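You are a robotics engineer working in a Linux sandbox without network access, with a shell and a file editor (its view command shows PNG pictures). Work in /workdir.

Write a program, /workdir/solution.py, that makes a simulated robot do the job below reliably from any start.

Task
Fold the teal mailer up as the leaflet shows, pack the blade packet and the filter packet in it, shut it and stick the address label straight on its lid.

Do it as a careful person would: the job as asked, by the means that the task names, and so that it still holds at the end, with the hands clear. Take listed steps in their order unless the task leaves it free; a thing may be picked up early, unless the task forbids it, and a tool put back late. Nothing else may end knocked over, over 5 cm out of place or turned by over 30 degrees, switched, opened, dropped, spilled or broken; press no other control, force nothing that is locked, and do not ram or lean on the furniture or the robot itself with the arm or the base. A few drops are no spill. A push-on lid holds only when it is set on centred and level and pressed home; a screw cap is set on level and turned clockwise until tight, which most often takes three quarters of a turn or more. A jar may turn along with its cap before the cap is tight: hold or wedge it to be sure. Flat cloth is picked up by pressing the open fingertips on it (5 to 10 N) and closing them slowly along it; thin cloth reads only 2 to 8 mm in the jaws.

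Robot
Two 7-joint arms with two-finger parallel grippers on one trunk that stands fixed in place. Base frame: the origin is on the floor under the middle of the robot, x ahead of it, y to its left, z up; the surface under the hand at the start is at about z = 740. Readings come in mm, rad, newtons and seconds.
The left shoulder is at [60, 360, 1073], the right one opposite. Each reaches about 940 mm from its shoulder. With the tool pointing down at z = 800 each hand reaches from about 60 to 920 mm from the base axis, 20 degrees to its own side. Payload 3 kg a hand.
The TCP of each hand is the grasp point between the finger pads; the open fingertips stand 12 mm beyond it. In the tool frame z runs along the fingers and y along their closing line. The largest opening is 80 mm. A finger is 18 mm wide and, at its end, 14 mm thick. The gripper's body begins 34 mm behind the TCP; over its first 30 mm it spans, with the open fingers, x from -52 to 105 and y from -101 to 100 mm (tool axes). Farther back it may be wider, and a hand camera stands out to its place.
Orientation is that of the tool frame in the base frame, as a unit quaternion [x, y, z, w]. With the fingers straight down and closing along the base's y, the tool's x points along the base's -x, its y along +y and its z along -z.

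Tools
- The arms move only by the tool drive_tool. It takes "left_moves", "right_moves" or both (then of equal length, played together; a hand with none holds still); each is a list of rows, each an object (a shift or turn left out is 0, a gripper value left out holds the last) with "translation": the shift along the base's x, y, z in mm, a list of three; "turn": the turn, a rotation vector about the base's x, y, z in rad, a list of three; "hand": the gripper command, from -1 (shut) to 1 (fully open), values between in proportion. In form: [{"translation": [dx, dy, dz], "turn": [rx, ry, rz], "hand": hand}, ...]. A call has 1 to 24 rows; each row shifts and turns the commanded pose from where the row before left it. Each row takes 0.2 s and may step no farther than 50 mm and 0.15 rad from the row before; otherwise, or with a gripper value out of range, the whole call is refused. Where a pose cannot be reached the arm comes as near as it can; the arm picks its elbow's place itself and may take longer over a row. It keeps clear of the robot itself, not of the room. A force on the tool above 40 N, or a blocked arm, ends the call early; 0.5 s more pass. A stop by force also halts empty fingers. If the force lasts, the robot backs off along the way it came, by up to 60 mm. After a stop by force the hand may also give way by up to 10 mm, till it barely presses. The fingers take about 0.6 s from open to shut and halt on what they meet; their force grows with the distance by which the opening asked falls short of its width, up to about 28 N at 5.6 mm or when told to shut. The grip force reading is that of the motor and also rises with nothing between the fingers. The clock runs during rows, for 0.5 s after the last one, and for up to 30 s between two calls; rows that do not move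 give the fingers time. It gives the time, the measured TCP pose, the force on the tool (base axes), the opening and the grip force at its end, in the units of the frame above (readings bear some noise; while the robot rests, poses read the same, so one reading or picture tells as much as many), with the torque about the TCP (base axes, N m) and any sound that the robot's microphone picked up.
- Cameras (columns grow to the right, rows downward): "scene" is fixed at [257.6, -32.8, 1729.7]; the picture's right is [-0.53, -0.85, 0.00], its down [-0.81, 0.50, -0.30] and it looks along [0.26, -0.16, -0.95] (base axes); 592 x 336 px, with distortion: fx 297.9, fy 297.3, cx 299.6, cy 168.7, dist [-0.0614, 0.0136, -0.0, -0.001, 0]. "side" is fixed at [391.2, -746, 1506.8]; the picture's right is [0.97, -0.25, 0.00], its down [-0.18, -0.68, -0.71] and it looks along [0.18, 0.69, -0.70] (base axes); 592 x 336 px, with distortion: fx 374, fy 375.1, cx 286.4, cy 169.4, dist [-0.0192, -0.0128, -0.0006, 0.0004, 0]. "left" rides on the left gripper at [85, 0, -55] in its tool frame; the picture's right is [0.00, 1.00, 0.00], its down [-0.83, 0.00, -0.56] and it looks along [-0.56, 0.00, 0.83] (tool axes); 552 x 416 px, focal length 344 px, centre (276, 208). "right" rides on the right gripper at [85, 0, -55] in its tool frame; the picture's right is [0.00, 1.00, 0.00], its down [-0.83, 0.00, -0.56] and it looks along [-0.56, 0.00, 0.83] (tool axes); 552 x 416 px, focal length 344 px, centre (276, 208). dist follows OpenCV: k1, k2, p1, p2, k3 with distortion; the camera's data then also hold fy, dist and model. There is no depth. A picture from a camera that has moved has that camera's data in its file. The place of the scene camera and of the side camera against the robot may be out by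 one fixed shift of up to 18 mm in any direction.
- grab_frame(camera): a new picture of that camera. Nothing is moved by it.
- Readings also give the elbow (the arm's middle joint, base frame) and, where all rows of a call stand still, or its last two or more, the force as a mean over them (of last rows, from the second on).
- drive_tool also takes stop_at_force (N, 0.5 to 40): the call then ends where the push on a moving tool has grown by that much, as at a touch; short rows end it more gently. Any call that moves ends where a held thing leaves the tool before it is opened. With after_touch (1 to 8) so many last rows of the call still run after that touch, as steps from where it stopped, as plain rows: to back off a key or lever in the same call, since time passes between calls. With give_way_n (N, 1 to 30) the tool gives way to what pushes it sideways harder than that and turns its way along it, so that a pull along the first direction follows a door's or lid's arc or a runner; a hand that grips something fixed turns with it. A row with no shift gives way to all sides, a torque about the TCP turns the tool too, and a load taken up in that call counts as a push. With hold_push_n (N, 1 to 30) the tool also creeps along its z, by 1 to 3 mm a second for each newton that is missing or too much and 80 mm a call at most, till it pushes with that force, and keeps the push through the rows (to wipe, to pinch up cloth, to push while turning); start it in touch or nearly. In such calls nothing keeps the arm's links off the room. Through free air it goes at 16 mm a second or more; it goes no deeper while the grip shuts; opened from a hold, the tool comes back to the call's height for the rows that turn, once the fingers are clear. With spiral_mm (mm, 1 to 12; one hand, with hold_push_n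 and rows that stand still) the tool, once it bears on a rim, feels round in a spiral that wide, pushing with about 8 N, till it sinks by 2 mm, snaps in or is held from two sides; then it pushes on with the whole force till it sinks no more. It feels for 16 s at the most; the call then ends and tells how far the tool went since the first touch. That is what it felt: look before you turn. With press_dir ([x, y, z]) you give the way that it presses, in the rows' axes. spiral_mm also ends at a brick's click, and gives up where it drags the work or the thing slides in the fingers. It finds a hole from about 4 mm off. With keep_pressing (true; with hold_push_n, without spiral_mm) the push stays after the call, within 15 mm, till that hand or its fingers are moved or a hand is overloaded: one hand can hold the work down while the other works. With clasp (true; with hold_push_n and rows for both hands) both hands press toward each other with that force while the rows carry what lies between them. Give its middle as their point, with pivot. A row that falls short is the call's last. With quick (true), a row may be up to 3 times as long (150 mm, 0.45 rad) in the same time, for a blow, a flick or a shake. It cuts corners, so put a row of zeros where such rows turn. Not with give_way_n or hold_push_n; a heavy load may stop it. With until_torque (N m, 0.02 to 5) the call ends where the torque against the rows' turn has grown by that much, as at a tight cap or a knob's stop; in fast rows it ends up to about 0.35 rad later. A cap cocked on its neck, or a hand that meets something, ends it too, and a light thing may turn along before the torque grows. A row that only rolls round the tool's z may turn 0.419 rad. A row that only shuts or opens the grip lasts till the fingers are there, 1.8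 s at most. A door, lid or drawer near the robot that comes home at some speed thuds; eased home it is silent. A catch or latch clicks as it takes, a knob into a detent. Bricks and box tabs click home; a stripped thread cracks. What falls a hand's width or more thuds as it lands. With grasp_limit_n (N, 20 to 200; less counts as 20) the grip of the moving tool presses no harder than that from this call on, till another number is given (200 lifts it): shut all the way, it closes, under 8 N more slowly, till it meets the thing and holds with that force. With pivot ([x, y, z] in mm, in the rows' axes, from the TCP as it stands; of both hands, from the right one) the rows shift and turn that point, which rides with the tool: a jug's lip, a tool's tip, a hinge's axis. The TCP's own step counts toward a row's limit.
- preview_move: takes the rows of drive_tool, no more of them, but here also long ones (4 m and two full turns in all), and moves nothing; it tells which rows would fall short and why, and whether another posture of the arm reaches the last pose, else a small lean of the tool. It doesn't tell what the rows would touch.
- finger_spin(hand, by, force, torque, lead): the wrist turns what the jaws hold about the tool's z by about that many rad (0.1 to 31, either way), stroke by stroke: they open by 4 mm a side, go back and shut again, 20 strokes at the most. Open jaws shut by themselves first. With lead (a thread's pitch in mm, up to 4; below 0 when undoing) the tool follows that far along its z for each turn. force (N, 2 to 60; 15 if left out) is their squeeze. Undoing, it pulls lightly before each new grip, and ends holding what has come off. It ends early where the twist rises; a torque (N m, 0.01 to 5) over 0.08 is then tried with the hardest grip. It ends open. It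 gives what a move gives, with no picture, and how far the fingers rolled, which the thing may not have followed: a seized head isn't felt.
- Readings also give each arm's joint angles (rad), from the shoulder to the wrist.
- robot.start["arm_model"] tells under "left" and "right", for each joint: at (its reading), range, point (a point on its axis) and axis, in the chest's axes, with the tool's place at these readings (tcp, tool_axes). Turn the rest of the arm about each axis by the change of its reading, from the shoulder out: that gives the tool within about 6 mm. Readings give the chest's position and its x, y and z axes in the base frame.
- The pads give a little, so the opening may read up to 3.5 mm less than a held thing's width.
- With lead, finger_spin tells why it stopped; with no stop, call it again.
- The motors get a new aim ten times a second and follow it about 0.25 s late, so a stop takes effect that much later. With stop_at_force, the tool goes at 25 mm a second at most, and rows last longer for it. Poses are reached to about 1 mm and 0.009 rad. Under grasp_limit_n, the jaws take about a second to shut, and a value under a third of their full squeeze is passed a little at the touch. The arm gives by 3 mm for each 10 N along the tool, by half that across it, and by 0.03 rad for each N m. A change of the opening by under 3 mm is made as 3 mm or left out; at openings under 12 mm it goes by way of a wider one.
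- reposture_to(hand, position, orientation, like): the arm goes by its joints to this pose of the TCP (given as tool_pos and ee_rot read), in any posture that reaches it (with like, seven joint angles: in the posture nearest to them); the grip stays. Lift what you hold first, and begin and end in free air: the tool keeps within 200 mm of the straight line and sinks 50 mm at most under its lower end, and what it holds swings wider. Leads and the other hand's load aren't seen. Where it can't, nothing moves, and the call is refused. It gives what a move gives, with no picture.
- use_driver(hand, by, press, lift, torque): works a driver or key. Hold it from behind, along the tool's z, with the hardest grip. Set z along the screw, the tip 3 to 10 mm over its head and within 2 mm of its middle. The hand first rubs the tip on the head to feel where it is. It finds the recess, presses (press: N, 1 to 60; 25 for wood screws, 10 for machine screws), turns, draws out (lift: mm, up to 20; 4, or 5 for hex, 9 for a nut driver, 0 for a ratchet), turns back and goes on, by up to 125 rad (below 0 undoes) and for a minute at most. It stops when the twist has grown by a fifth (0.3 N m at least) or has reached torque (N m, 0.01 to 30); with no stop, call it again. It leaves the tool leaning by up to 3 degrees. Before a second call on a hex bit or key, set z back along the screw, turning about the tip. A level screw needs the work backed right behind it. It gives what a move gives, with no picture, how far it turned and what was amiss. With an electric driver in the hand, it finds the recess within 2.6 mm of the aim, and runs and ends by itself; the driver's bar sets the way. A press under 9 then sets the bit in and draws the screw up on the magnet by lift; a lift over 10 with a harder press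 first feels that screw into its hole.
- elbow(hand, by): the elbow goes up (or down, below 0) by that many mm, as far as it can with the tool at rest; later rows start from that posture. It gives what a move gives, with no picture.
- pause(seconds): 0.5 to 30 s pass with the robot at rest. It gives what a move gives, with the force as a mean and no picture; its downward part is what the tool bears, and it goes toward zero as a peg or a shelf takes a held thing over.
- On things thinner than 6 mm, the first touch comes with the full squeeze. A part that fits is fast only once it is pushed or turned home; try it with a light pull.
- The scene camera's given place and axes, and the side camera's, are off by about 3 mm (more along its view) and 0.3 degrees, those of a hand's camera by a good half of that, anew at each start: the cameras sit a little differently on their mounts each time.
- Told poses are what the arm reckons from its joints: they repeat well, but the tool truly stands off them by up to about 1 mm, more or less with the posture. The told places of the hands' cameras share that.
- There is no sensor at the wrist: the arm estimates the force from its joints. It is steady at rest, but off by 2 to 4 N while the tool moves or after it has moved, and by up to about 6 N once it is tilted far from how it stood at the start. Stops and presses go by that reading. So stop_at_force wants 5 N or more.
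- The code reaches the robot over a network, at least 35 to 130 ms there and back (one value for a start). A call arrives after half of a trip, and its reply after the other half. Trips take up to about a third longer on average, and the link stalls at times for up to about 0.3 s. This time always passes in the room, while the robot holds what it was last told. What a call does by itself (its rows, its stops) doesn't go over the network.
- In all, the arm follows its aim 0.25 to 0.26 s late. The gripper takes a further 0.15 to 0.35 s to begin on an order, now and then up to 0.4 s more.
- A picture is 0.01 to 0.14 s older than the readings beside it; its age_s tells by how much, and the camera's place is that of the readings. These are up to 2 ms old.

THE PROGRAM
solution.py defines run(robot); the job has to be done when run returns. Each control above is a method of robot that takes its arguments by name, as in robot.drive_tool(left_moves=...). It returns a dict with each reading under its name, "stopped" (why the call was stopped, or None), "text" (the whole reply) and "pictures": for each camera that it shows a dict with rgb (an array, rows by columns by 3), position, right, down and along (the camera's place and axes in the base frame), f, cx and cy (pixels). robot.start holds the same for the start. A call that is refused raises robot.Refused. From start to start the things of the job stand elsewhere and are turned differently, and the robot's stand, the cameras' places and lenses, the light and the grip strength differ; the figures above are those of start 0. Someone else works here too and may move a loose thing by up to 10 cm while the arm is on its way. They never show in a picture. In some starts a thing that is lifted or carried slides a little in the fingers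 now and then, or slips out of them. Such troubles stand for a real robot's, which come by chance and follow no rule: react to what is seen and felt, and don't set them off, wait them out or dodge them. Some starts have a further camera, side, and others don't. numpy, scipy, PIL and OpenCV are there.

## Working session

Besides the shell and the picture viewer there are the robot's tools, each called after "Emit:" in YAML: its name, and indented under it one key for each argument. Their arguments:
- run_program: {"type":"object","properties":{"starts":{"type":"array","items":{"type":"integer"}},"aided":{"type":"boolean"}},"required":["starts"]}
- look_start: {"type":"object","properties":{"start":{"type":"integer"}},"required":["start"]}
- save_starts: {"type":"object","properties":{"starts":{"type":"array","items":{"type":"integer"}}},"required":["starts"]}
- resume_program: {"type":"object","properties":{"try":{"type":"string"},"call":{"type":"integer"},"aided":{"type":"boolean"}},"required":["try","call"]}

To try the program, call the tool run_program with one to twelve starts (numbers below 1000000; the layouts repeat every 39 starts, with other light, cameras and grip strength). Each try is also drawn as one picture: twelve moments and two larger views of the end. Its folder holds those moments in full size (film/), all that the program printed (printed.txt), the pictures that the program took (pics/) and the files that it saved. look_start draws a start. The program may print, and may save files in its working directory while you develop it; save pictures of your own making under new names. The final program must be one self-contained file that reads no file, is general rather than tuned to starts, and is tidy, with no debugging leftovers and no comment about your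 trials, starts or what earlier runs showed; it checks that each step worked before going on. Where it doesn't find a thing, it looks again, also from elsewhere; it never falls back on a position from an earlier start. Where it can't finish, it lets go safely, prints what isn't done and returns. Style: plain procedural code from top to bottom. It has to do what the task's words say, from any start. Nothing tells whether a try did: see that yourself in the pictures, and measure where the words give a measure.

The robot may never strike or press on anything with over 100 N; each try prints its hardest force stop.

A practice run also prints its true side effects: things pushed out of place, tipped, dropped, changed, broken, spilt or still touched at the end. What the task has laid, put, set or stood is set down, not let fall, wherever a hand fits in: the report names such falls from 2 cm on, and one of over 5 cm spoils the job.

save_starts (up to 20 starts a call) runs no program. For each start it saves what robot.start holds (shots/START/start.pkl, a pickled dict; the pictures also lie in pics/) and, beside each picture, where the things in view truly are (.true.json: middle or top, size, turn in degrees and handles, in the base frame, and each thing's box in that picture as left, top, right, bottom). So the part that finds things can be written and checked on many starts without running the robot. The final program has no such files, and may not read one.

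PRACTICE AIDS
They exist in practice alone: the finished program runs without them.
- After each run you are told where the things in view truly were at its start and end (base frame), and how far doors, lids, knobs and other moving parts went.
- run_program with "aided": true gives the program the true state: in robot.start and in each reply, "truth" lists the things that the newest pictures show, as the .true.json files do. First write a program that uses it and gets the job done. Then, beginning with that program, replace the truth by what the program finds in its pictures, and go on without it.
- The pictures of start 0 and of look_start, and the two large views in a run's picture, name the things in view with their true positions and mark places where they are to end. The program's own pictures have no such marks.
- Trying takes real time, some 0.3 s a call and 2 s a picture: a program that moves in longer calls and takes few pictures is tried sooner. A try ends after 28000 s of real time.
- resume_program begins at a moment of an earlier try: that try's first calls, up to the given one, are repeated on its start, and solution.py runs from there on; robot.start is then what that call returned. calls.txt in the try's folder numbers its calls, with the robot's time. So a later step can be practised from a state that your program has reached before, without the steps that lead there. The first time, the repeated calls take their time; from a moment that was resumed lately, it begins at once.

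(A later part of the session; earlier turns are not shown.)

Emit:
run_program:
  starts: [198,199,206,208,210,211,212,213]
  aided: true

```text
start 198: the program ran to its end; ended at 983 s after 566 calls; force stops 0; side effects: spares label is still touched; picture: runs/068_start198/film.png
truly, at the start (base frame, mm): teal mailer middle [592.0, -119.0, 741.0], turned -88.0 degrees; blade packet middle [707.0, 252.0, 748.0], turned 86.0 degrees; teal mailer inside top [596.0, -119.0, 743.0], turned -88.0 degrees; filter packet middle [643.0, 153.0, 748.0], turned 1.0 degrees; address label middle [623.0, -409.0, 815.0], turned -62.0 degrees; label feeder middle [663.0, -388.0, 777.0], turned -62.0 degrees; teal mailer right inner wall middle [599.0, -301.0, 741.0], turned to 0.0 degrees (shut 90.0, open 0.0); teal mailer right wall top middle [598.0, -269.0, 741.0], turned to 0.0 degrees (shut 90.0, open 0.0); teal mailer right outer wall middle [597.0, -237.0, 741.0], turned to -0.0 degrees (shut 90.0, open 0.0); teal mailer right back ear middle [678.0, -225.0, 741.0], turned to 0.0 degrees (shut 90.0, open 0.0); teal mailer right front ear middle [515.0, -231.0, 741.0], turned to -0.0 degrees (shut 90.0, open 0.0); teal mailer left inner wall middle [584.0, 62.0, 741.0], turned to 0.0 degrees (shut 90.0, open 0.0); teal mailer right lid wing middle [761.0, -211.0, 741.0], turned to 0.0 degrees (shut 90.0, open 0.0); red charging lead middle [553.0, 355.0, 743.0]; teal mailer back wall middle [675.0, -116.0, 741.0], turned to -0.0 degrees (shut 90.0, open 0.0); teal mailer left wall top middle [585.0, 30.0, 741.0], turned to 0.0 degrees (shut 90.0, open 0.0)
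truly, at the end (base frame, mm): teal mailer middle [533.0, -38.0, 741.0], turned 86.0 degrees; blade packet middle [502.0, -38.0, 751.0], turned 87.0 degrees; teal mailer inside top [530.0, -37.0, 743.0], turned 86.0 degrees; filter packet middle [544.0, -38.0, 751.0], turned 87.0 degrees; address label middle [628.0, -406.0, 1062.0], turned -62.0 degrees; teal mailer right wall top middle [539.0, 47.0, 800.0], turned to 90.0 degrees (shut 90.0, open 0.0); teal mailer lid middle [533.0, -38.0, 797.0], turned to 91.4 degrees (shut 90.0, open 0.0); teal mailer right front ear middle [569.0, 45.0, 769.0], turned to 89.5 degrees (shut 90.0, open 0.0); teal mailer front wall middle [588.0, -41.0, 770.0], turned to 89.3 degrees (shut 90.0, open 0.0); teal mailer right lid wing middle [538.0, 40.0, 776.0], turned to 88.9 degrees (shut 90.0, open 0.0); teal mailer tuck flap middle [585.0, -41.0, 769.0], turned to 88.1 degrees (shut 90.0, open 0.0); teal mailer right inner wall middle [539.0, 44.0, 771.0], turned to 89.3 degrees (shut 90.0, open 0.0); teal mailer right outer wall middle [539.0, 51.0, 771.0], turned to 89.5 degrees (shut 90.0, open 0.0); teal mailer right back ear middle [509.0, 49.0, 769.0], turned to 89.5 degrees (shut 90.0, open 0.0); teal mailer left wall top middle [528.0, -123.0, 800.0], turned to 89.6 degrees (shut 90.0, open 0.0); teal mailer back wall middle [480.0, -34.0, 771.0], turned to 91.1 degrees (shut 90.0, open 0.0)
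truly, parts that move: teal mailer right inner wall turns from 90 (shut) to 0 (open) degrees: 0 at the start, -0.1 to 109.1 on the way, 89.3 at the end; teal mailer right wall top turns from 90 (shut) to 0 (open) degrees: 0 at the start, -0.1 to 99.2 on the way, 90 at the end; teal mailer right outer wall turns from 90 (shut) to 0 (open) degrees: -0 at the start, -0.6 to 90.4 on the way, 89.5 at the end; teal mailer right back ear turns from 90 (shut) to 0 (open) degrees: 0 at the start, -1.1 to 134.9 on the way, 89.5 at the end; teal mailer right front ear turns from 90 (shut) to 0 (open) degrees: -0 at the start, -52.7 to 150.6 on the way, 89.5 at the end; teal mailer left inner wall turns from 90 (shut) to 0 (open) degrees: 0 at the start, 0 to 100.4 on the way, 89.7 at the end; teal mailer right lid wing turns from 90 (shut) to 0 (open) degrees: 0 at the start, 0 to 155.5 on the way, 88.9 at the end; teal mailer back wall turns from 90 (shut) to 0 (open) degrees: -0 at the start, -0.1 to 136.6 on the way, 91.1 at the end
11 18s edge 414 [ 590. -120.  -88.] e(-2 -1 -0) mount [ 1.9 -2. ] [-0.7 -2.2]
383 810s blade [506. -49.  90.] e(-0 -8 -0) m0.91
Stopped (gave up on laying the label on). Not done: labelling it.

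start 199: the program ran to its end; ended at 1045 s after 547 calls; force stops 0; side effects: none; picture: runs/068_start199/film.png
truly, at the start (base frame, mm): teal mailer middle [488.0, -152.0, 741.0], turned -99.0 degrees; blade packet middle [570.0, 125.0, 748.0], turned -125.0 degrees; teal mailer inside top [491.0, -152.0, 743.0], turned -99.0 degrees; filter packet middle [435.0, 170.0, 748.0], turned -94.0 degrees; address label middle [603.0, -460.0, 815.0], turned -69.0 degrees; label feeder middle [645.0, -444.0, 777.0], turned -69.0 degrees; teal mailer left inner wall middle [517.0, 28.0, 741.0], turned to 0.0 degrees (shut 90.0, open 0.0); teal mailer left wall top middle [512.0, -4.0, 741.0], turned to 0.0 degrees (shut 90.0, open 0.0); teal mailer right inner wall middle [458.0, -331.0, 741.0], turned to 0.0 degrees (shut 90.0, open 0.0); teal mailer right wall top middle [463.0, -300.0, 741.0], turned to 0.0 degrees (shut 90.0, open 0.0); teal mailer left outer wall middle [507.0, -36.0, 741.0], turned to -0.0 degrees (shut 90.0, open 0.0); teal mailer right back ear middle [550.0, -272.0, 741.0], turned to 0.0 degrees (shut 90.0, open 0.0); teal mailer left back ear middle [586.0, -58.0, 741.0], turned to 0.0 degrees (shut 90.0, open 0.0); teal mailer right outer wall middle [468.0, -268.0, 741.0], turned to -0.0 degrees (shut 90.0, open 0.0); yellow charging plug middle [624.0, 281.0, 746.0], turned -90.0 degrees; teal mailer right lid wing middle [634.0, -275.0, 741.0], turned to 0.0 degrees (shut 90.0, open 0.0)
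truly, at the end (base frame, mm): teal mailer middle [536.0, -44.0, 741.0], turned 86.0 degrees; blade packet middle [506.0, -40.0, 751.0], turned -93.0 degrees; teal mailer inside top [532.0, -43.0, 743.0], turned 86.0 degrees; filter packet middle [549.0, -43.0, 751.0], turned -93.0 degrees; address label middle [535.0, -25.0, 799.0], turned -94.0 degrees; teal mailer left wall top middle [530.0, -129.0, 800.0], turned to 89.8 degrees (shut 90.0, open 0.0); teal mailer right wall top middle [541.0, 41.0, 800.0], turned to 89.0 degrees (shut 90.0, open 0.0); teal mailer left outer wall middle [530.0, -132.0, 771.0], turned to 89.5 degrees (shut 90.0, open 0.0); teal mailer left lid wing middle [530.0, -120.0, 776.0], turned to 91.7 degrees (shut 90.0, open 0.0); teal mailer right outer wall middle [541.0, 45.0, 771.0], turned to 89.5 degrees (shut 90.0, open 0.0); teal mailer left front ear middle [561.0, -131.0, 769.0], turned to 89.5 degrees (shut 90.0, open 0.0); teal mailer left inner wall middle [531.0, -125.0, 771.0], turned to 89.5 degrees (shut 90.0, open 0.0); teal mailer right lid wing middle [540.0, 33.0, 776.0], turned to 91.2 degrees (shut 90.0, open 0.0); teal mailer right inner wall middle [541.0, 38.0, 771.0], turned to 90.3 degrees (shut 90.0, open 0.0); teal mailer left back ear middle [501.0, -127.0, 769.0], turned to 89.5 degrees (shut 90.0, open 0.0); teal mailer right back ear middle [511.0, 43.0, 769.0], turned to 89.5 degrees (shut 90.0, open 0.0)
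truly, parts that move: teal mailer left inner wall turns from 90 (shut) to 0 (open) degrees: 0 at the start, 0 to 100.6 on the way, 89.5 at the end; teal mailer left wall top turns from 90 (shut) to 0 (open) degrees: 0 at the start, 0 to 99.1 on the way, 89.8 at the end; teal mailer right inner wall turns from 90 (shut) to 0 (open) degrees: 0 at the start, -0.2 to 106 on the way, 90.3 at the end; teal mailer right wall top turns from 90 (shut) to 0 (open) degrees: 0 at the start, -0.3 to 99.3 on the way, 89 at the end; teal mailer left outer wall turns from 90 (shut) to 0 (open) degrees: -0 at the start, -0 to 90.5 on the way, 89.5 at the end; teal mailer right back ear turns from 90 (shut) to 0 (open) degrees: 0 at the start, -0.8 to 135.6 on the way, 89.5 at the end; teal mailer left back ear turns from 90 (shut) to 0 (open) degrees: 0 at the start, -0.8 to 135 on the way, 89.5 at the end; teal mailer right outer wall turns from 90 (shut) to 0 (open) degrees: -0 at the start, -1.7 to 90.4 on the way, 89.5 at the end
11 18s edge 363 [ 486. -151. -100.] e(-1 1 -0) mount [-0.4 -0.8] [0.4 0. ]
488 958s held [-0.  1.  0.] m0.75
502 988s on lid e(-1 -2 1) m1.00
The mailer is folded, packed, shut and labelled.

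start 206: the program ran to its end; ended at 1076 s after 532 calls; force stops 0; side effects: none; picture: runs/068_start206/film.png
truly, at the start (base frame, mm): teal mailer middle [649.0, -23.0, 741.0], turned 115.0 degrees; blade packet middle [574.0, 231.0, 748.0], turned -33.0 degrees; teal mailer inside top [645.0, -25.0, 743.0], turned 115.0 degrees; filter packet middle [721.0, 278.0, 748.0], turned 99.0 degrees; address label middle [681.0, -314.0, 815.0], turned -114.0 degrees; teal mailer left lid wing middle [541.0, -182.0, 741.0], turned to 0.0 degrees (shut 90.0, open 0.0); teal mailer left back ear middle [621.0, -156.0, 741.0], turned to 0.0 degrees (shut 90.0, open 0.0); teal mailer lid middle [500.0, -93.0, 741.0], turned to -0.0 degrees (shut 90.0, open 0.0); teal mailer left outer wall middle [699.0, -130.0, 741.0], turned to -0.0 degrees (shut 90.0, open 0.0); teal mailer left wall top middle [713.0, -159.0, 741.0], turned to 0.0 degrees (shut 90.0, open 0.0); teal mailer back wall middle [574.0, -59.0, 741.0], turned to -0.0 degrees (shut 90.0, open 0.0); label feeder middle [723.0, -332.0, 777.0], turned -114.0 degrees; teal mailer left inner wall middle [726.0, -188.0, 741.0], turned to 0.0 degrees (shut 90.0, open 0.0); teal mailer right inner wall middle [572.0, 141.0, 741.0], turned to 0.0 degrees (shut 90.0, open 0.0); teal mailer tuck flap middle [430.0, -126.0, 741.0], turned to -0.0 degrees (shut 90.0, open 0.0); red charging lead middle [603.0, 405.0, 743.0]
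truly, at the end (base frame, mm): teal mailer middle [534.0, -42.0, 741.0], turned 86.0 degrees; blade packet middle [504.0, -42.0, 751.0], turned -94.0 degrees; teal mailer inside top [530.0, -42.0, 743.0], turned 86.0 degrees; filter packet middle [550.0, -42.0, 751.0], turned -93.0 degrees; address label middle [530.0, -23.0, 799.0], turned -94.0 degrees; teal mailer left wall top middle [529.0, -127.0, 800.0], turned to 89.0 degrees (shut 90.0, open 0.0); teal mailer right wall top middle [540.0, 43.0, 800.0], turned to 89.5 degrees (shut 90.0, open 0.0); teal mailer left outer wall middle [528.0, -131.0, 771.0], turned to 89.5 degrees (shut 90.0, open 0.0); teal mailer left lid wing middle [529.0, -119.0, 776.0], turned to 90.5 degrees (shut 90.0, open 0.0); teal mailer right outer wall middle [540.0, 46.0, 771.0], turned to 89.5 degrees (shut 90.0, open 0.0); teal mailer left front ear middle [559.0, -129.0, 769.0], turned to 89.5 degrees (shut 90.0, open 0.0); teal mailer left inner wall middle [529.0, -124.0, 771.0], turned to 90.3 degrees (shut 90.0, open 0.0); teal mailer right lid wing middle [538.0, 34.0, 776.0], turned to 91.8 degrees (shut 90.0, open 0.0); teal mailer right inner wall middle [539.0, 39.0, 771.0], turned to 89.8 degrees (shut 90.0, open 0.0); teal mailer right back ear middle [510.0, 45.0, 769.0], turned to 89.5 degrees (shut 90.0, open 0.0); teal mailer left back ear middle [499.0, -125.0, 769.0], turned to 89.5 degrees (shut 90.0, open 0.0)
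truly, parts that move: teal mailer left lid wing turns from 90 (shut) to 0 (open) degrees: 0 at the start, 0 to 153.3 on the way, 90.5 at the end; teal mailer left back ear turns from 90 (shut) to 0 (open) degrees: 0 at the start, -1.2 to 135.1 on the way, 89.5 at the end; teal mailer lid turns from 90 (shut) to 0 (open) degrees: -0 at the start, -131.3 to 91.5 on the way, 91.2 at the end; teal mailer left outer wall turns from 90 (shut) to 0 (open) degrees: -0 at the start, -0 to 90.4 on the way, 89.5 at the end; teal mailer left wall top turns from 90 (shut) to 0 (open) degrees: 0 at the start, 0 to 99 on the way, 89 at the end; teal mailer back wall turns from 90 (shut) to 0 (open) degrees: -0 at the start, -0.1 to 134.5 on the way, 91.3 at the end; teal mailer left inner wall turns from 90 (shut) to 0 (open) degrees: 0 at the start, 0 to 99.5 on the way, 90.3 at the end; teal mailer right inner wall turns from 90 (shut) to 0 (open) degrees: 0 at the start, 0 to 104.7 on the way, 89.8 at the end
11 18s edge 463 [648. -22. 115.] e(-1 1 -0) mount [ 2.2 -0.5] [-1.7 -0.1]
473 987s held [-2.  1. -0.] m0.76
487 1018s on lid e(-5 -0 1) m1.00
The mailer is folded, packed, shut and labelled.

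start 208: the program ran to its end; ended at 217 s after 142 calls; force stops 6, the hardest at 41 N; side effects: none; picture: runs/068_start208/film.png
truly, at the start (base frame, mm): teal mailer middle [591.0, -22.0, 741.0], turned -69.0 degrees; blade packet middle [840.0, 194.0, 748.0], turned 27.0 degrees; teal mailer inside top [595.0, -21.0, 743.0], turned -69.0 degrees; filter packet middle [635.0, 200.0, 748.0], turned -27.0 degrees; address label middle [772.0, -424.0, 815.0], turned -116.0 degrees; red charging lead middle [603.0, 305.0, 743.0]; teal mailer left inner wall middle [526.0, 147.0, 741.0], turned to 0.0 degrees (shut 90.0, open 0.0); teal mailer left wall top middle [537.0, 118.0, 741.0], turned to 0.0 degrees (shut 90.0, open 0.0); teal mailer right front ear middle [553.0, -153.0, 741.0], turned to -0.0 degrees (shut 90.0, open 0.0); red charging lead middle [603.0, 413.0, 743.0]; teal mailer right inner wall middle [656.0, -192.0, 741.0], turned to 0.0 degrees (shut 90.0, open 0.0); teal mailer right wall top middle [644.0, -162.0, 741.0], turned to 0.0 degrees (shut 90.0, open 0.0); yellow charging plug middle [724.0, 281.0, 746.0], turned -90.0 degrees; teal mailer left back ear middle [628.0, 108.0, 741.0], turned to 0.0 degrees (shut 90.0, open 0.0); teal mailer left outer wall middle [549.0, 87.0, 741.0], turned to -0.0 degrees (shut 90.0, open 0.0); teal mailer right outer wall middle [633.0, -132.0, 741.0], turned to -0.0 degrees (shut 90.0, open 0.0)
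truly, at the end (base frame, mm): teal mailer middle [591.0, -22.0, 741.0], turned -69.0 degrees; blade packet middle [747.0, 202.0, 748.0], turned 0.0 degrees; teal mailer inside top [595.0, -21.0, 743.0], turned -69.0 degrees; filter packet middle [635.0, 165.0, 748.0], turned 0.0 degrees; address label middle [772.0, -424.0, 815.0], turned -116.0 degrees; red charging lead middle [603.0, 305.0, 743.0]; teal mailer right inner wall middle [656.0, -192.0, 741.0], turned to 0.0 degrees (shut 90.0, open 0.0); teal mailer right wall top middle [644.0, -162.0, 741.0], turned to 0.0 degrees (shut 90.0, open 0.0); teal mailer right front ear middle [553.0, -153.0, 741.0], turned to -0.0 degrees (shut 90.0, open 0.0); teal mailer left inner wall middle [526.0, 147.0, 741.0], turned to 0.0 degrees (shut 90.0, open 0.0); teal mailer right outer wall middle [633.0, -132.0, 741.0], turned to -0.0 degrees (shut 90.0, open 0.0); yellow charging plug middle [724.0, 281.0, 746.0], turned -90.0 degrees; teal mailer left back ear middle [628.0, 108.0, 741.0], turned to 0.0 degrees (shut 90.0, open 0.0); teal mailer left wall top middle [537.0, 118.0, 741.0], turned to 0.0 degrees (shut 90.0, open 0.0); yellow charging plug middle [724.0, 329.0, 746.0], turned -90.0 degrees; teal mailer left lid wing middle [710.0, 128.0, 741.0], turned to 0.0 degrees (shut 90.0, open 0.0)
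truly, parts that move: teal mailer left inner wall turns from 90 (shut) to 0 (open) degrees: 0 at the start, 0 to 0 on the way, 0 at the end; teal mailer left wall top turns from 90 (shut) to 0 (open) degrees: 0 at the start, 0 to 0 on the way, 0 at the end; teal mailer right front ear turns from 90 (shut) to 0 (open) degrees: -0 at the start, -0 to -0 on the way, -0 at the end; teal mailer right inner wall turns from 90 (shut) to 0 (open) degrees: 0 at the start, 0 to 0 on the way, 0 at the end; teal mailer right wall top turns from 90 (shut) to 0 (open) degrees: 0 at the start, 0 to 0 on the way, 0 at the end; teal mailer left back ear turns from 90 (shut) to 0 (open) degrees: 0 at the start, 0 to 0 on the way, 0 at the end; teal mailer left outer wall turns from 90 (shut) to 0 (open) degrees: -0 at the start, -0 to -0 on the way, -0 at the end; teal mailer right outer wall turns from 90 (shut) to 0 (open) degrees: -0 at the start, -0 to -0 on the way, -0 at the end
11 17s edge 466 [592. -21. -69.] e(1 1 -0) mount [-0.3 -2.1] [ 0.8 -2.2]
   ! 55 push_flat/skim:1054 stopped in row 9 (left hand): the force on the tool passed i 
Trouble with folding the front: stopped in row 9 (left hand): F 41 N
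   ! 71 bring/push_flat:1089 stopped in row 7 (left hand): the force on the tool passed i 
Trouble with folding the front: stopped in row 7 (left hand): F 40 N
   ! 87 bring/push_flat:1089 stopped in row 7 (left hand): the force on the tool passed i 
Trouble with folding the front: stopped in row 7 (left hand): F 40 N
   ! 102 bring/push_flat:1089 stopped in row 7 (left hand): the force on the tool passed i 
Trouble with folding the front: stopped in row 7 (left hand): F 40 N
   ! 117 bring/push_flat:1089 stopped in row 7 (left hand): the force on the tool passed i 
Trouble with folding the front: stopped in row 7 (left hand): F 40 N
   ! 132 bring/push_flat:1089 stopped in row 7 (left hand): the force on the tool passed i 
Trouble with folding the front: stopped in row 7 (left hand): F 40 N
Stopped (gave up on folding the front). Not done: folding the mailer, packing it, shutting it, labelling it.

start 210: the program ran to its end; ended at 991 s after 490 calls; force stops 1, the hardest at 40 N; side effects: none; picture: runs/068_start210/film.png
truly, at the start (base frame, mm): teal mailer middle [628.0, 99.0, 741.0], turned -114.0 degrees; blade packet middle [544.0, 296.0, 748.0], turned 119.0 degrees; teal mailer inside top [631.0, 97.0, 743.0], turned -114.0 degrees; filter packet middle [817.0, 285.0, 748.0], turned 141.0 degrees; address label middle [736.0, -312.0, 815.0], turned -100.0 degrees; teal mailer right inner wall middle [554.0, -68.0, 741.0], turned to 0.0 degrees (shut 90.0, open 0.0); red charging lead middle [603.0, 455.0, 743.0]; teal mailer right wall top middle [567.0, -38.0, 741.0], turned to 0.0 degrees (shut 90.0, open 0.0); teal mailer left front ear middle [597.0, 231.0, 741.0], turned to -0.0 degrees (shut 90.0, open 0.0);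 teal mailer right outer wall middle [580.0, -9.0, 741.0], turned to -0.0 degrees (shut 90.0, open 0.0); teal mailer right front ear middle [509.0, 32.0, 741.0], turned to -0.0 degrees (shut 90.0, open 0.0); teal mailer left inner wall middle [701.0, 265.0, 741.0], turned to 0.0 degrees (shut 90.0, open 0.0); teal mailer left wall top middle [688.0, 236.0, 741.0], turned to 0.0 degrees (shut 90.0, open 0.0); teal mailer right back ear middle [658.0, -34.0, 741.0], turned to 0.0 degrees (shut 90.0, open 0.0); yellow charging plug middle [724.0, 431.0, 746.0], turned -90.0 degrees; teal mailer left outer wall middle [675.0, 206.0, 741.0], turned to -0.0 degrees (shut 90.0, open 0.0)
truly, at the end (base frame, mm): teal mailer middle [537.0, -40.0, 741.0], turned 88.0 degrees; blade packet middle [507.0, -39.0, 751.0], turned 89.0 degrees; teal mailer inside top [533.0, -40.0, 743.0], turned 88.0 degrees; filter packet middle [550.0, -40.0, 751.0], turned -92.0 degrees; address label middle [534.0, -20.0, 799.0], turned -92.0 degrees; teal mailer left wall top middle [533.0, -126.0, 800.0], turned to 89.9 degrees (shut 90.0, open 0.0); teal mailer right wall top middle [540.0, 45.0, 800.0], turned to 88.8 degrees (shut 90.0, open 0.0); teal mailer left outer wall middle [533.0, -129.0, 771.0], turned to 89.5 degrees (shut 90.0, open 0.0); teal mailer left lid wing middle [532.0, -117.0, 776.0], turned to 90.0 degrees (shut 90.0, open 0.0); teal mailer right outer wall middle [540.0, 48.0, 771.0], turned to 89.5 degrees (shut 90.0, open 0.0); teal mailer right lid wing middle [539.0, 37.0, 776.0], turned to 89.0 degrees (shut 90.0, open 0.0); teal mailer left inner wall middle [533.0, -122.0, 771.0], turned to 89.4 degrees (shut 90.0, open 0.0); teal mailer left front ear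 middle [564.0, -127.0, 769.0], turned to 89.5 degrees (shut 90.0, open 0.0); teal mailer right inner wall middle [540.0, 41.0, 771.0], turned to 90.5 degrees (shut 90.0, open 0.0); teal mailer right back ear middle [511.0, 46.0, 769.0], turned to 89.5 degrees (shut 90.0, open 0.0); teal mailer left back ear middle [503.0, -124.0, 769.0], turned to 89.5 degrees (shut 90.0, open 0.0)
truly, parts that move: teal mailer right inner wall turns from 90 (shut) to 0 (open) degrees: 0 at the start, -0.3 to 108.7 on the way, 90.5 at the end; teal mailer right wall top turns from 90 (shut) to 0 (open) degrees: 0 at the start, -0.5 to 99.2 on the way, 88.8 at the end; teal mailer left front ear turns from 90 (shut) to 0 (open) degrees: -0 at the start, -56.7 to 149.8 on the way, 89.5 at the end; teal mailer right outer wall turns from 90 (shut) to 0 (open) degrees: -0 at the start, -1.5 to 90.4 on the way, 89.5 at the end; teal mailer right front ear turns from 90 (shut) to 0 (open) degrees: -0 at the start, -56.7 to 150.7 on the way, 89.5 at the end; teal mailer left inner wall turns from 90 (shut) to 0 (open) degrees: 0 at the start, 0 to 106.7 on the way, 89.4 at the end; teal mailer left wall top turns from 90 (shut) to 0 (open) degrees: 0 at the start, 0 to 98.9 on the way, 89.9 at the end; teal mailer right back ear turns from 90 (shut) to 0 (open) degrees: 0 at the start, -1.4 to 135.1 on the way, 89.5 at the end
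11 18s edge 466 [ 627.   98. -114.] e(-1 -1 0) mount [-2.7  1. ] [-1.6 -1. ]
21 36s bring_over_e (630 98 -114)  m0.47  
   ! 148 fold_mailer/fold_back_wall:1248 stopped in row 13 (right hand): the force on the tool passed 
Trouble with folding the back wall: stopped in row 13 (right hand): F 40 N
340 723s blade [544. 295. -61.] e(-0 -1 -0) m0.51
365 764s filter [818. 284. -39.] e(1 -1 0) m0.63
431 904s held [ 1. -0.  0.] m0.75
445 934s on lid e(-3 1 3) m1.00
The mailer is folded, packed, shut and labelled.

start 211: the program ran to its end; ended at 1007 s after 480 calls; force stops 0; side effects: none; picture: runs/068_start211/film.png
truly, at the start (base frame, mm): teal mailer middle [513.0, -56.0, 741.0], turned -61.0 degrees; blade packet middle [462.0, 234.0, 748.0], turned 164.0 degrees; teal mailer inside top [517.0, -55.0, 743.0], turned -61.0 degrees; filter packet middle [585.0, 253.0, 748.0], turned -19.0 degrees; address label middle [609.0, -414.0, 815.0], turned -80.0 degrees; teal mailer right inner wall middle [601.0, -215.0, 741.0], turned to 0.0 degrees (shut 90.0, open 0.0); teal mailer right wall top middle [586.0, -187.0, 741.0], turned to 0.0 degrees (shut 90.0, open 0.0); label feeder middle [654.0, -407.0, 777.0], turned -80.0 degrees; teal mailer right outer wall middle [570.0, -159.0, 741.0], turned to -0.0 degrees (shut 90.0, open 0.0); yellow charging plug middle [624.0, 331.0, 746.0], turned -90.0 degrees; teal mailer right front ear middle [494.0, -191.0, 741.0], turned to -0.0 degrees (shut 90.0, open 0.0); red charging lead middle [503.0, 355.0, 743.0]; teal mailer right back ear middle [637.0, -112.0, 741.0], turned to 0.0 degrees (shut 90.0, open 0.0); yellow charging plug middle [624.0, 379.0, 746.0], turned -90.0 degrees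; teal mailer left lid wing middle [610.0, 110.0, 741.0], turned to 0.0 degrees (shut 90.0, open 0.0); teal mailer left back ear middle [532.0, 78.0, 741.0], turned to 0.0 degrees (shut 90.0, open 0.0)
truly, at the end (base frame, mm): teal mailer middle [534.0, -40.0, 741.0], turned 86.0 degrees; blade packet middle [504.0, -39.0, 751.0], turned 87.0 degrees; teal mailer inside top [530.0, -40.0, 743.0], turned 86.0 degrees; filter packet middle [548.0, -39.0, 751.0], turned 87.0 degrees; address label middle [531.0, -22.0, 799.0], turned -92.0 degrees; teal mailer left wall top middle [529.0, -125.0, 800.0], turned to 89.2 degrees (shut 90.0, open 0.0); teal mailer right wall top middle [540.0, 45.0, 799.0], turned to 91.3 degrees (shut 90.0, open 0.0); teal mailer left outer wall middle [529.0, -128.0, 771.0], turned to 89.5 degrees (shut 90.0, open 0.0); teal mailer right outer wall middle [540.0, 49.0, 771.0], turned to 89.5 degrees (shut 90.0, open 0.0); teal mailer left lid wing middle [529.0, -116.0, 776.0], turned to 91.5 degrees (shut 90.0, open 0.0); teal mailer right lid wing middle [539.0, 37.0, 776.0], turned to 88.9 degrees (shut 90.0, open 0.0); teal mailer left front ear middle [559.0, -127.0, 769.0], turned to 89.5 degrees (shut 90.0, open 0.0); teal mailer left inner wall middle [529.0, -121.0, 771.0], turned to 90.1 degrees (shut 90.0, open 0.0); teal mailer right back ear middle [510.0, 47.0, 769.0], turned to 89.5 degrees (shut 90.0, open 0.0); teal mailer right inner wall middle [540.0, 41.0, 771.0], turned to 88.0 degrees (shut 90.0, open 0.0); teal mailer left back ear middle [499.0, -123.0, 769.0], turned to 89.5 degrees (shut 90.0, open 0.0)
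truly, parts that move: teal mailer right inner wall turns from 90 (shut) to 0 (open) degrees: 0 at the start, -0.4 to 99.2 on the way, 88 at the end; teal mailer right wall top turns from 90 (shut) to 0 (open) degrees: 0 at the start, -0.5 to 99.2 on the way, 91.3 at the end; teal mailer right outer wall turns from 90 (shut) to 0 (open) degrees: -0 at the start, -1.7 to 90.5 on the way, 89.5 at the end; teal mailer right front ear turns from 90 (shut) to 0 (open) degrees: -0 at the start, -52.9 to 149.2 on the way, 89.5 at the end; teal mailer right back ear turns from 90 (shut) to 0 (open) degrees: 0 at the start, -0.2 to 135.6 on the way, 89.5 at the end; teal mailer left lid wing turns from 90 (shut) to 0 (open) degrees: 0 at the start, 0 to 154.1 on the way, 91.5 at the end; teal mailer left back ear turns from 90 (shut) to 0 (open) degrees: 0 at the start, -0.2 to 135.4 on the way, 89.5 at the end; teal mailer right lid wing turns from 90 (shut) to 0 (open) degrees: 0 at the start, 0 to 155.6 on the way, 88.9 at the end
11 18s edge 362 [511. -57. -61.] e(-2 -1 0) mount [-0.6 -0. ] [-1.1 -3.2]
202 486s fold_ears (549 -40 90)   fe+=85 be+=78 w+:95/85
264 611s fold_ears (549 -41 90)   be+=90 fe-=85 be-=78 w+:95/85
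278 635s bring (548 36 90)  m0.75  w+:95/85
325 719s bring (533 -38 90)  m0.63 be-=90 w+:95/85
350 762s pack (533 -39 90)  m0.69  w+:95/85
370 795s pack (533 -39 90)  m0.71  w+:95/85
421 915s held [-1.  1.  1.] m0.77
435 946s on lid e(-3 -3 3) m1.00
The mailer is folded, packed, shut and labelled.

start 212: the program ran to its end; ended at 992 s after 486 calls; force stops 0; side effects: none; picture: runs/068_start212/film.png
truly, at the start (base frame, mm): teal mailer middle [600.0, -6.0, 741.0], turned -71.0 degrees; blade packet middle [593.0, 240.0, 748.0], turned -169.0 degrees; teal mailer inside top [604.0, -5.0, 743.0], turned -71.0 degrees; filter packet middle [721.0, 314.0, 748.0], turned -168.0 degrees; address label middle [675.0, -330.0, 815.0], turned -61.0 degrees; teal mailer left inner wall middle [541.0, 165.0, 741.0], turned to 0.0 degrees (shut 90.0, open 0.0); teal mailer left wall top middle [551.0, 135.0, 741.0], turned to 0.0 degrees (shut 90.0, open 0.0); teal mailer left outer wall middle [562.0, 105.0, 741.0], turned to -0.0 degrees (shut 90.0, open 0.0); label feeder middle [715.0, -308.0, 777.0], turned -61.0 degrees; red charging lead middle [603.0, 455.0, 743.0]; teal mailer left back ear middle [642.0, 123.0, 741.0], turned to 0.0 degrees (shut 90.0, open 0.0); teal mailer left front ear middle [487.0, 70.0, 741.0], turned to -0.0 degrees (shut 90.0, open 0.0); teal mailer right inner wall middle [659.0, -178.0, 741.0], turned to 0.0 degrees (shut 90.0, open 0.0); teal mailer right wall top middle [649.0, -148.0, 741.0], turned to 0.0 degrees (shut 90.0, open 0.0); teal mailer left lid wing middle [724.0, 140.0, 741.0], turned to 0.0 degrees (shut 90.0, open 0.0); yellow charging plug middle [724.0, 431.0, 746.0], turned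 -90.0 degrees
truly, at the end (base frame, mm): teal mailer middle [537.0, -42.0, 741.0], turned 86.0 degrees; blade packet middle [508.0, -42.0, 751.0], turned 86.0 degrees; teal mailer inside top [533.0, -42.0, 743.0], turned 86.0 degrees; filter packet middle [548.0, -44.0, 751.0], turned -94.0 degrees; address label middle [537.0, -22.0, 799.0], turned -94.0 degrees; teal mailer right wall top middle [543.0, 43.0, 799.0], turned to 91.5 degrees (shut 90.0, open 0.0); teal mailer left wall top middle [531.0, -127.0, 800.0], turned to 88.9 degrees (shut 90.0, open 0.0); teal mailer right outer wall middle [543.0, 46.0, 771.0], turned to 89.5 degrees (shut 90.0, open 0.0); teal mailer right lid wing middle [541.0, 34.0, 776.0], turned to 92.6 degrees (shut 90.0, open 0.0); teal mailer left outer wall middle [531.0, -130.0, 771.0], turned to 89.5 degrees (shut 90.0, open 0.0); teal mailer left lid wing middle [531.0, -118.0, 776.0], turned to 90.9 degrees (shut 90.0, open 0.0); teal mailer right inner wall middle [542.0, 39.0, 771.0], turned to 87.8 degrees (shut 90.0, open 0.0); teal mailer right back ear middle [513.0, 45.0, 769.0], turned to 89.5 degrees (shut 90.0, open 0.0); teal mailer left front ear middle [561.0, -129.0, 769.0], turned to 89.5 degrees (shut 90.0, open 0.0); teal mailer left inner wall middle [531.0, -123.0, 771.0], turned to 90.4 degrees (shut 90.0, open 0.0); teal mailer right front ear middle [573.0, 41.0, 769.0], turned to 89.5 degrees (shut 90.0, open 0.0)
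truly, parts that move: teal mailer left inner wall turns from 90 (shut) to 0 (open) degrees: 0 at the start, 0 to 110.2 on the way, 90.4 at the end; teal mailer left wall top turns from 90 (shut) to 0 (open) degrees: 0 at the start, 0 to 98.9 on the way, 88.9 at the end; teal mailer left outer wall turns from 90 (shut) to 0 (open) degrees: -0 at the start, -0 to 90.4 on the way, 89.5 at the end; teal mailer left back ear turns from 90 (shut) to 0 (open) degrees: 0 at the start, -0.3 to 135 on the way, 89.5 at the end; teal mailer left front ear turns from 90 (shut) to 0 (open) degrees: -0 at the start, -54 to 150.2 on the way, 89.5 at the end; teal mailer right inner wall turns from 90 (shut) to 0 (open) degrees: 0 at the start, -0.2 to 105.6 on the way, 87.8 at the end; teal mailer right wall top turns from 90 (shut) to 0 (open) degrees: 0 at the start, -0.3 to 98.9 on the way, 91.5 at the end; teal mailer left lid wing turns from 90 (shut) to 0 (open) degrees: 0 at the start, 0 to 153.6 on the way, 90.9 at the end
11 17s edge 465 [600.  -7. -71.] e(0 -0 0) mount [1.4 0. ] [ 0.1 -0.5]
331 709s bring (536 -43 90)  m0.62 be-=90 
356 753s pack (536 -42 90)  m0.61  
361 760s filter [721. 312.  12.] e(-0 -2 0) m0.62
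427 902s held [ 1. -1. -0.] m0.66
441 932s on lid e(-1 0 2) m1.00
The mailer is folded, packed, shut and labelled.

start 213: the program ran to its end; ended at 1140 s after 567 calls; force stops 0; side effects: none; picture: runs/068_start213/film.png
truly, at the start (base frame, mm): teal mailer middle [614.0, -49.0, 741.0], turned -81.0 degrees; blade packet middle [684.0, 180.0, 748.0], turned 119.0 degrees; teal mailer inside top [618.0, -48.0, 743.0], turned -81.0 degrees; filter packet middle [548.0, 260.0, 748.0], turned -124.0 degrees; address label middle [693.0, -324.0, 815.0], turned -94.0 degrees; teal mailer right front ear middle [551.0, -169.0, 741.0], turned to -0.0 degrees (shut 90.0, open 0.0); teal mailer left inner wall middle [585.0, 130.0, 741.0], turned to 0.0 degrees (shut 90.0, open 0.0); red charging lead middle [603.0, 455.0, 743.0]; teal mailer front wall middle [532.0, -62.0, 741.0], turned to 0.0 degrees (shut 90.0, open 0.0); teal mailer left wall top middle [590.0, 99.0, 741.0], turned to 0.0 degrees (shut 90.0, open 0.0); teal mailer right wall top middle [638.0, -197.0, 741.0], turned to 0.0 degrees (shut 90.0, open 0.0); teal mailer right outer wall middle [633.0, -165.0, 741.0], turned to -0.0 degrees (shut 90.0, open 0.0); teal mailer right inner wall middle [643.0, -228.0, 741.0], turned to 0.0 degrees (shut 90.0, open 0.0); yellow charging plug middle [724.0, 431.0, 746.0], turned -90.0 degrees; teal mailer left outer wall middle [595.0, 67.0, 741.0], turned to -0.0 degrees (shut 90.0, open 0.0); teal mailer left front ear middle [516.0, 45.0, 741.0], turned to -0.0 degrees (shut 90.0, open 0.0)
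truly, at the end (base frame, mm): teal mailer middle [536.0, -15.0, 741.0], turned 87.0 degrees; blade packet middle [516.0, -9.0, 751.0], turned 91.0 degrees; teal mailer inside top [532.0, -15.0, 743.0], turned 87.0 degrees; filter packet middle [558.0, -13.0, 751.0], turned -88.0 degrees; address label middle [533.0, -5.0, 799.0], turned -93.0 degrees; teal mailer right wall top middle [540.0, 70.0, 799.0], turned to 93.0 degrees (shut 90.0, open 0.0); teal mailer left wall top middle [532.0, -100.0, 800.0], turned to 88.8 degrees (shut 90.0, open 0.0); teal mailer right outer wall middle [540.0, 73.0, 771.0], turned to 89.5 degrees (shut 90.0, open 0.0); teal mailer right lid wing middle [539.0, 60.0, 776.0], turned to 93.7 degrees (shut 90.0, open 0.0); teal mailer left outer wall middle [532.0, -104.0, 771.0], turned to 89.5 degrees (shut 90.0, open 0.0); teal mailer right inner wall middle [540.0, 66.0, 771.0], turned to 86.3 degrees (shut 90.0, open 0.0); teal mailer left lid wing middle [532.0, -93.0, 776.0], turned to 89.0 degrees (shut 90.0, open 0.0); teal mailer right back ear middle [511.0, 71.0, 769.0], turned to 89.5 degrees (shut 90.0, open 0.0); teal mailer right front ear middle [571.0, 68.0, 769.0], turned to 89.5 degrees (shut 90.0, open 0.0); teal mailer left inner wall middle [532.0, -97.0, 771.0], turned to 90.5 degrees (shut 90.0, open 0.0); teal mailer left front ear middle [563.0, -102.0, 769.0], turned to 89.5 degrees (shut 90.0, open 0.0)
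truly, parts that move: teal mailer right front ear turns from 90 (shut) to 0 (open) degrees: -0 at the start, -41.9 to 150.8 on the way, 89.5 at the end; teal mailer left inner wall turns from 90 (shut) to 0 (open) degrees: 0 at the start, 0 to 108.2 on the way, 90.5 at the end; teal mailer front wall turns from 90 (shut) to 0 (open) degrees: 0 at the start, 0 to 150.2 on the way, 89.2 at the end; teal mailer left wall top turns from 90 (shut) to 0 (open) degrees: 0 at the start, 0 to 98.9 on the way, 88.8 at the end; teal mailer right wall top turns from 90 (shut) to 0 (open) degrees: 0 at the start, -0.3 to 99.2 on the way, 93 at the end; teal mailer right outer wall turns from 90 (shut) to 0 (open) degrees: -0 at the start, -1.1 to 90.5 on the way, 89.5 at the end; teal mailer right inner wall turns from 90 (shut) to 0 (open) degrees: 0 at the start, -0.2 to 108.9 on the way, 86.3 at the end; teal mailer left outer wall turns from 90 (shut) to 0 (open) degrees: -0 at the start, -0 to 90.5 on the way, 89.5 at the end
11 17s edge 464 [612. -52. -81.] e(-2 -3 0) mount [ 0.4 -3.4] [1. 1.]
32 52s run (612 -52 -81) e(-2 -3 0)   
67 104s bring (546 -14 -89) e(-2 -3 0)   
103 206s bring (702 -18 90) e(-2 -3 0)   
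117 226s bring (703 -13 90) e(-2 -3 0)   
136 282s fold_at_edge (705 -13 90) e(-2 -3 0)  tu=105 
159 340s fold_wing (709 -12 90) e(-2 -3 0)  w+=96 
182 399s fold_wing (712 -12 90) e(-2 -3 0)  w-=91 
207 465s fold_back_wa (614 -13 90) e(-2 -3 0)  ba=73 li=-78 
221 490s bring (548 -7 90) e(-2 -3 0)   
249 546s fold_ears (548 -6 90)   fe+=85 be+=78 w+:96/82
311 668s fold_ears (548 -7 90)  m0.69 be+=90 fe-=85 be-=78 w+:96/82
344 726s fold_side (547 -7 90) e(-3 -2 -0) m0.70 o-=87 t-=90 i-=90 w+:96/82 be-:78/90
358 751s bring (533 -40 90) e(-2 -3 -0) m0.61 be-=90 w+:96/82
363 759s blade [730. 247.   0.] e(1 0 0) m0.84
388 798s pack (533 -41 90) e(-2 -3 -0) m0.64  w+:96/82
388 798s blade [503. -48. -92.] e(-2 -9 0) m1.00
408 828s pack (533 -41 90) e(-2 -3 -0) m0.66  w+:96/82
443 908s shut_lid (646 -31 86) e(-1 -3 0)  li=-44 tu=86 
457 934s bring (533 -40 91) e(-2 -4 0)   
492 1013s shut_lid (532 -19 87) e(-2 -5 0)  li=85 
508 1050s held [-4. -3.  0.] m0.76
522 1081s lay_label (532 -18 87) e(-2 -4 0)   
522 1081s on lid e(-3 -8 2) m1.00
567 1139s dab_label (534 -19 87) e(-2 -4 -0)   
The mailer is folded, packed, shut and labelled.
```

```bash
cd /workdir; grep -v "^#" runs/068_start198/log.txt | awk '$1>=440' | cut -c1-120 | awk '!/REFUSED/ || c++<2' | head -24; grep -v "^#" runs/067_start163/log.txt | awk '$1>=507 && $1<=529' | cut -c1-120
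```

```text
440 936s attempt/grip:312 | r(572 -388 210) F(0 -0 0) g80.1 q-0.4,0.0,0.4,2.3,-0.0,0.8,-0.0 | box(533 -38) y86 z1 t0 | f
442 940s from_any/attempt:328 | r(-0 -40 200) F(-2 2 2) g80.1 q-0.5,0.0,0.4,2.5,1.8,0.5,-0.7 | box(-369 96) y86 z1 t0 | 
444 942s lay_label/peel_label:1644 | r(-0 -50 91) F(-3 -0 1) g24.1 q-0.5,0.3,0.3,2.4,2.1,0.5,-1.1 | box(-369 96) y86 z1 
445 944s lay_label/peel_label:1645 | r(-0 -21 75) F(-1 -1 1) g24.1 q-0.5,0.4,0.3,2.3,2.1,0.5,-1.2 | box(-369 96) y86 z1 
446 945s lay_label/peel_label:1646 | r(-0 -21 84) F(-2 -0 -0) g24.1 q-0.5,0.4,0.3,2.3,2.1,0.5,-1.1 | box(-369 96) y86 z1
447 948s peel_label/grip:312 | r(-0 -21 83) F(-2 2 -0) g0.3 q-0.5,0.4,0.3,2.3,2.1,0.5,-1.2 | box(-369 96) y86 z1 t0 | o+
448 953s lay_label/peel_label:1649 | r(-0 -10 125) F(-2 0 0) g0.3 q-0.5,0.3,0.3,2.3,2.0,0.5,-1.0 | box(-369 96) y86 z1 t
449 954s lay_label/peel_label:1649 | r(-0 -10 125) F(-2 0 0) g0.3 q-0.5,0.3,0.3,2.3,2.0,0.5,-1.0 | box(-369 96) y86 z1 t
450 955s lay_label/peel_label:1650 | r(-0 -10 199) F(-2 0 -1) g0.3 q-0.5,0.1,0.3,2.4,1.8,0.4,-0.7 | box(-369 96) y86 z1 
451 958s from_any/attempt:328 | l(-30 60 199) F(1 1 0) g79.5 q0.3,0.9,0.3,1.1,0.0,1.7,-2.6 | box(20 2) y86 z1 t0 | fr=89
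452 from_any/attempt:328 REFUSED reposture_to was refused: it found no way there; nothing moved
453 from_any/attempt:328 REFUSED reposture_to was refused: it found no way there; nothing moved
458 960s bring_label_over/rise:322 | r(391 104 269) F(-2 1 -0) g0.3 q-0.5,-0.1,0.3,2.4,1.6,0.5,-0.4 | box(20 2) y86 z1 t
465 962s bring_label_over/rise:322 | r(390 104 340) F(-2 -0 0) g0.3 q-0.5,-0.2,0.4,2.4,1.3,0.6,-0.1 | box(20 2) y86 z1 t
472 964s from_any/attempt:328 | l(-30 60 200) F(1 1 -1) g79.5 q0.3,0.9,0.3,1.1,0.0,1.7,-2.6 | box(20 2) y86 z1 t0 | fr=8
491 968s from_any/attempt:328 | l(-30 60 200) F(1 1 -0) g79.5 q0.3,0.9,0.4,1.1,0.0,1.7,-2.6 | box(20 2) y86 z1 t0 | fr=8
510 972s from_any/attempt:328 | l(-30 60 200) F(1 1 -0) g79.5 q0.3,0.9,0.4,1.1,0.0,1.7,-2.6 | box(20 2) y86 z1 t0 | fr=8
529 976s from_any/attempt:328 | l(-30 60 200) F(1 1 -0) g79.5 q0.3,0.9,0.4,1.1,0.0,1.7,-2.6 | box(20 2) y86 z1 t0 | fr=8
548 980s from_any/attempt:328 | l(-30 60 200) F(1 1 -0) g79.5 q0.3,0.9,0.4,1.1,0.0,1.7,-2.6 | box(20 2) y86 z1 t0 | fr=8
507 1034s lay_label/peel_label:1648 | r(-0 -11 199) F(-1 -2 -3) g0.4 q0.1,0.0,-0.3,2.5,1.8,0.5,-0.7 | box(-392 127) y86 
508 1036s from_any/attempt:328 | l(-30 60 200) F(0 -2 2) g80.0 q0.3,0.8,0.3,1.1,0.0,1.7,-2.6 | box(20 6) y86 z1 t0 | fr=
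509 from_any/attempt:328 REFUSED reposture_to was refused: it found no way there; nothing moved
510 from_any/attempt:328 REFUSED reposture_to was refused: it found no way there; nothing moved
511 from_any/attempt:328 REFUSED reposture_to was refused: it found no way there; nothing moved
512 from_any/attempt:328 REFUSED reposture_to was refused: it found no way there; nothing moved
513 from_any/attempt:328 REFUSED reposture_to was refused: it found no way there; nothing moved
514 from_any/attempt:328 REFUSED reposture_to was refused: it found no way there; nothing moved
515 1038s bring_label_over/rise:322 | r(429 79 269) F(0 -0 -2) g0.4 q0.1,-0.1,-0.3,2.5,1.5,0.5,-0.4 | box(20 6) y86 z1 t
516 from_any/attempt:328 REFUSED reposture_to was refused: it found no way there; nothing moved
517 from_any/attempt:328 REFUSED reposture_to was refused: it found no way there; nothing moved
518 from_any/attempt:328 REFUSED reposture_to was refused: it found no way there; nothing moved
519 from_any/attempt:328 REFUSED reposture_to was refused: it found no way there; nothing moved
520 from_any/attempt:328 REFUSED reposture_to was refused: it found no way there; nothing moved
521 from_any/attempt:328 REFUSED reposture_to was refused: it found no way there; nothing moved
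522 1039s bring_label_over/rise:322 | r(429 79 339) F(-0 2 -1) g0.4 q0.0,-0.3,-0.3,2.5,1.2,0.5,-0.1 | box(20 6) y86 z1 t
523 from_any/attempt:328 REFUSED reposture_to was refused: it found no way there; nothing moved
524 from_any/attempt:328 REFUSED reposture_to was refused: it found no way there; nothing moved
525 from_any/attempt:328 REFUSED reposture_to was refused: it found no way there; nothing moved
526 from_any/attempt:328 REFUSED reposture_to was refused: it found no way there; nothing moved
527 1046s from_any/attempt:328 | r(110 -50 421) F(2 0 -1) g0.4 q0.5,-0.6,0.1,2.6,-0.9,0.6,-3.4 | box(20 6) y86 z1 t0 | f
528 1049s _run_code/lay_label:1665 | l(-30 60 200) F(-1 -1 1) g80.0 q0.3,0.8,0.3,1.1,0.0,1.7,-2.6 | r(0 -9 159) F(-1 1 -
```

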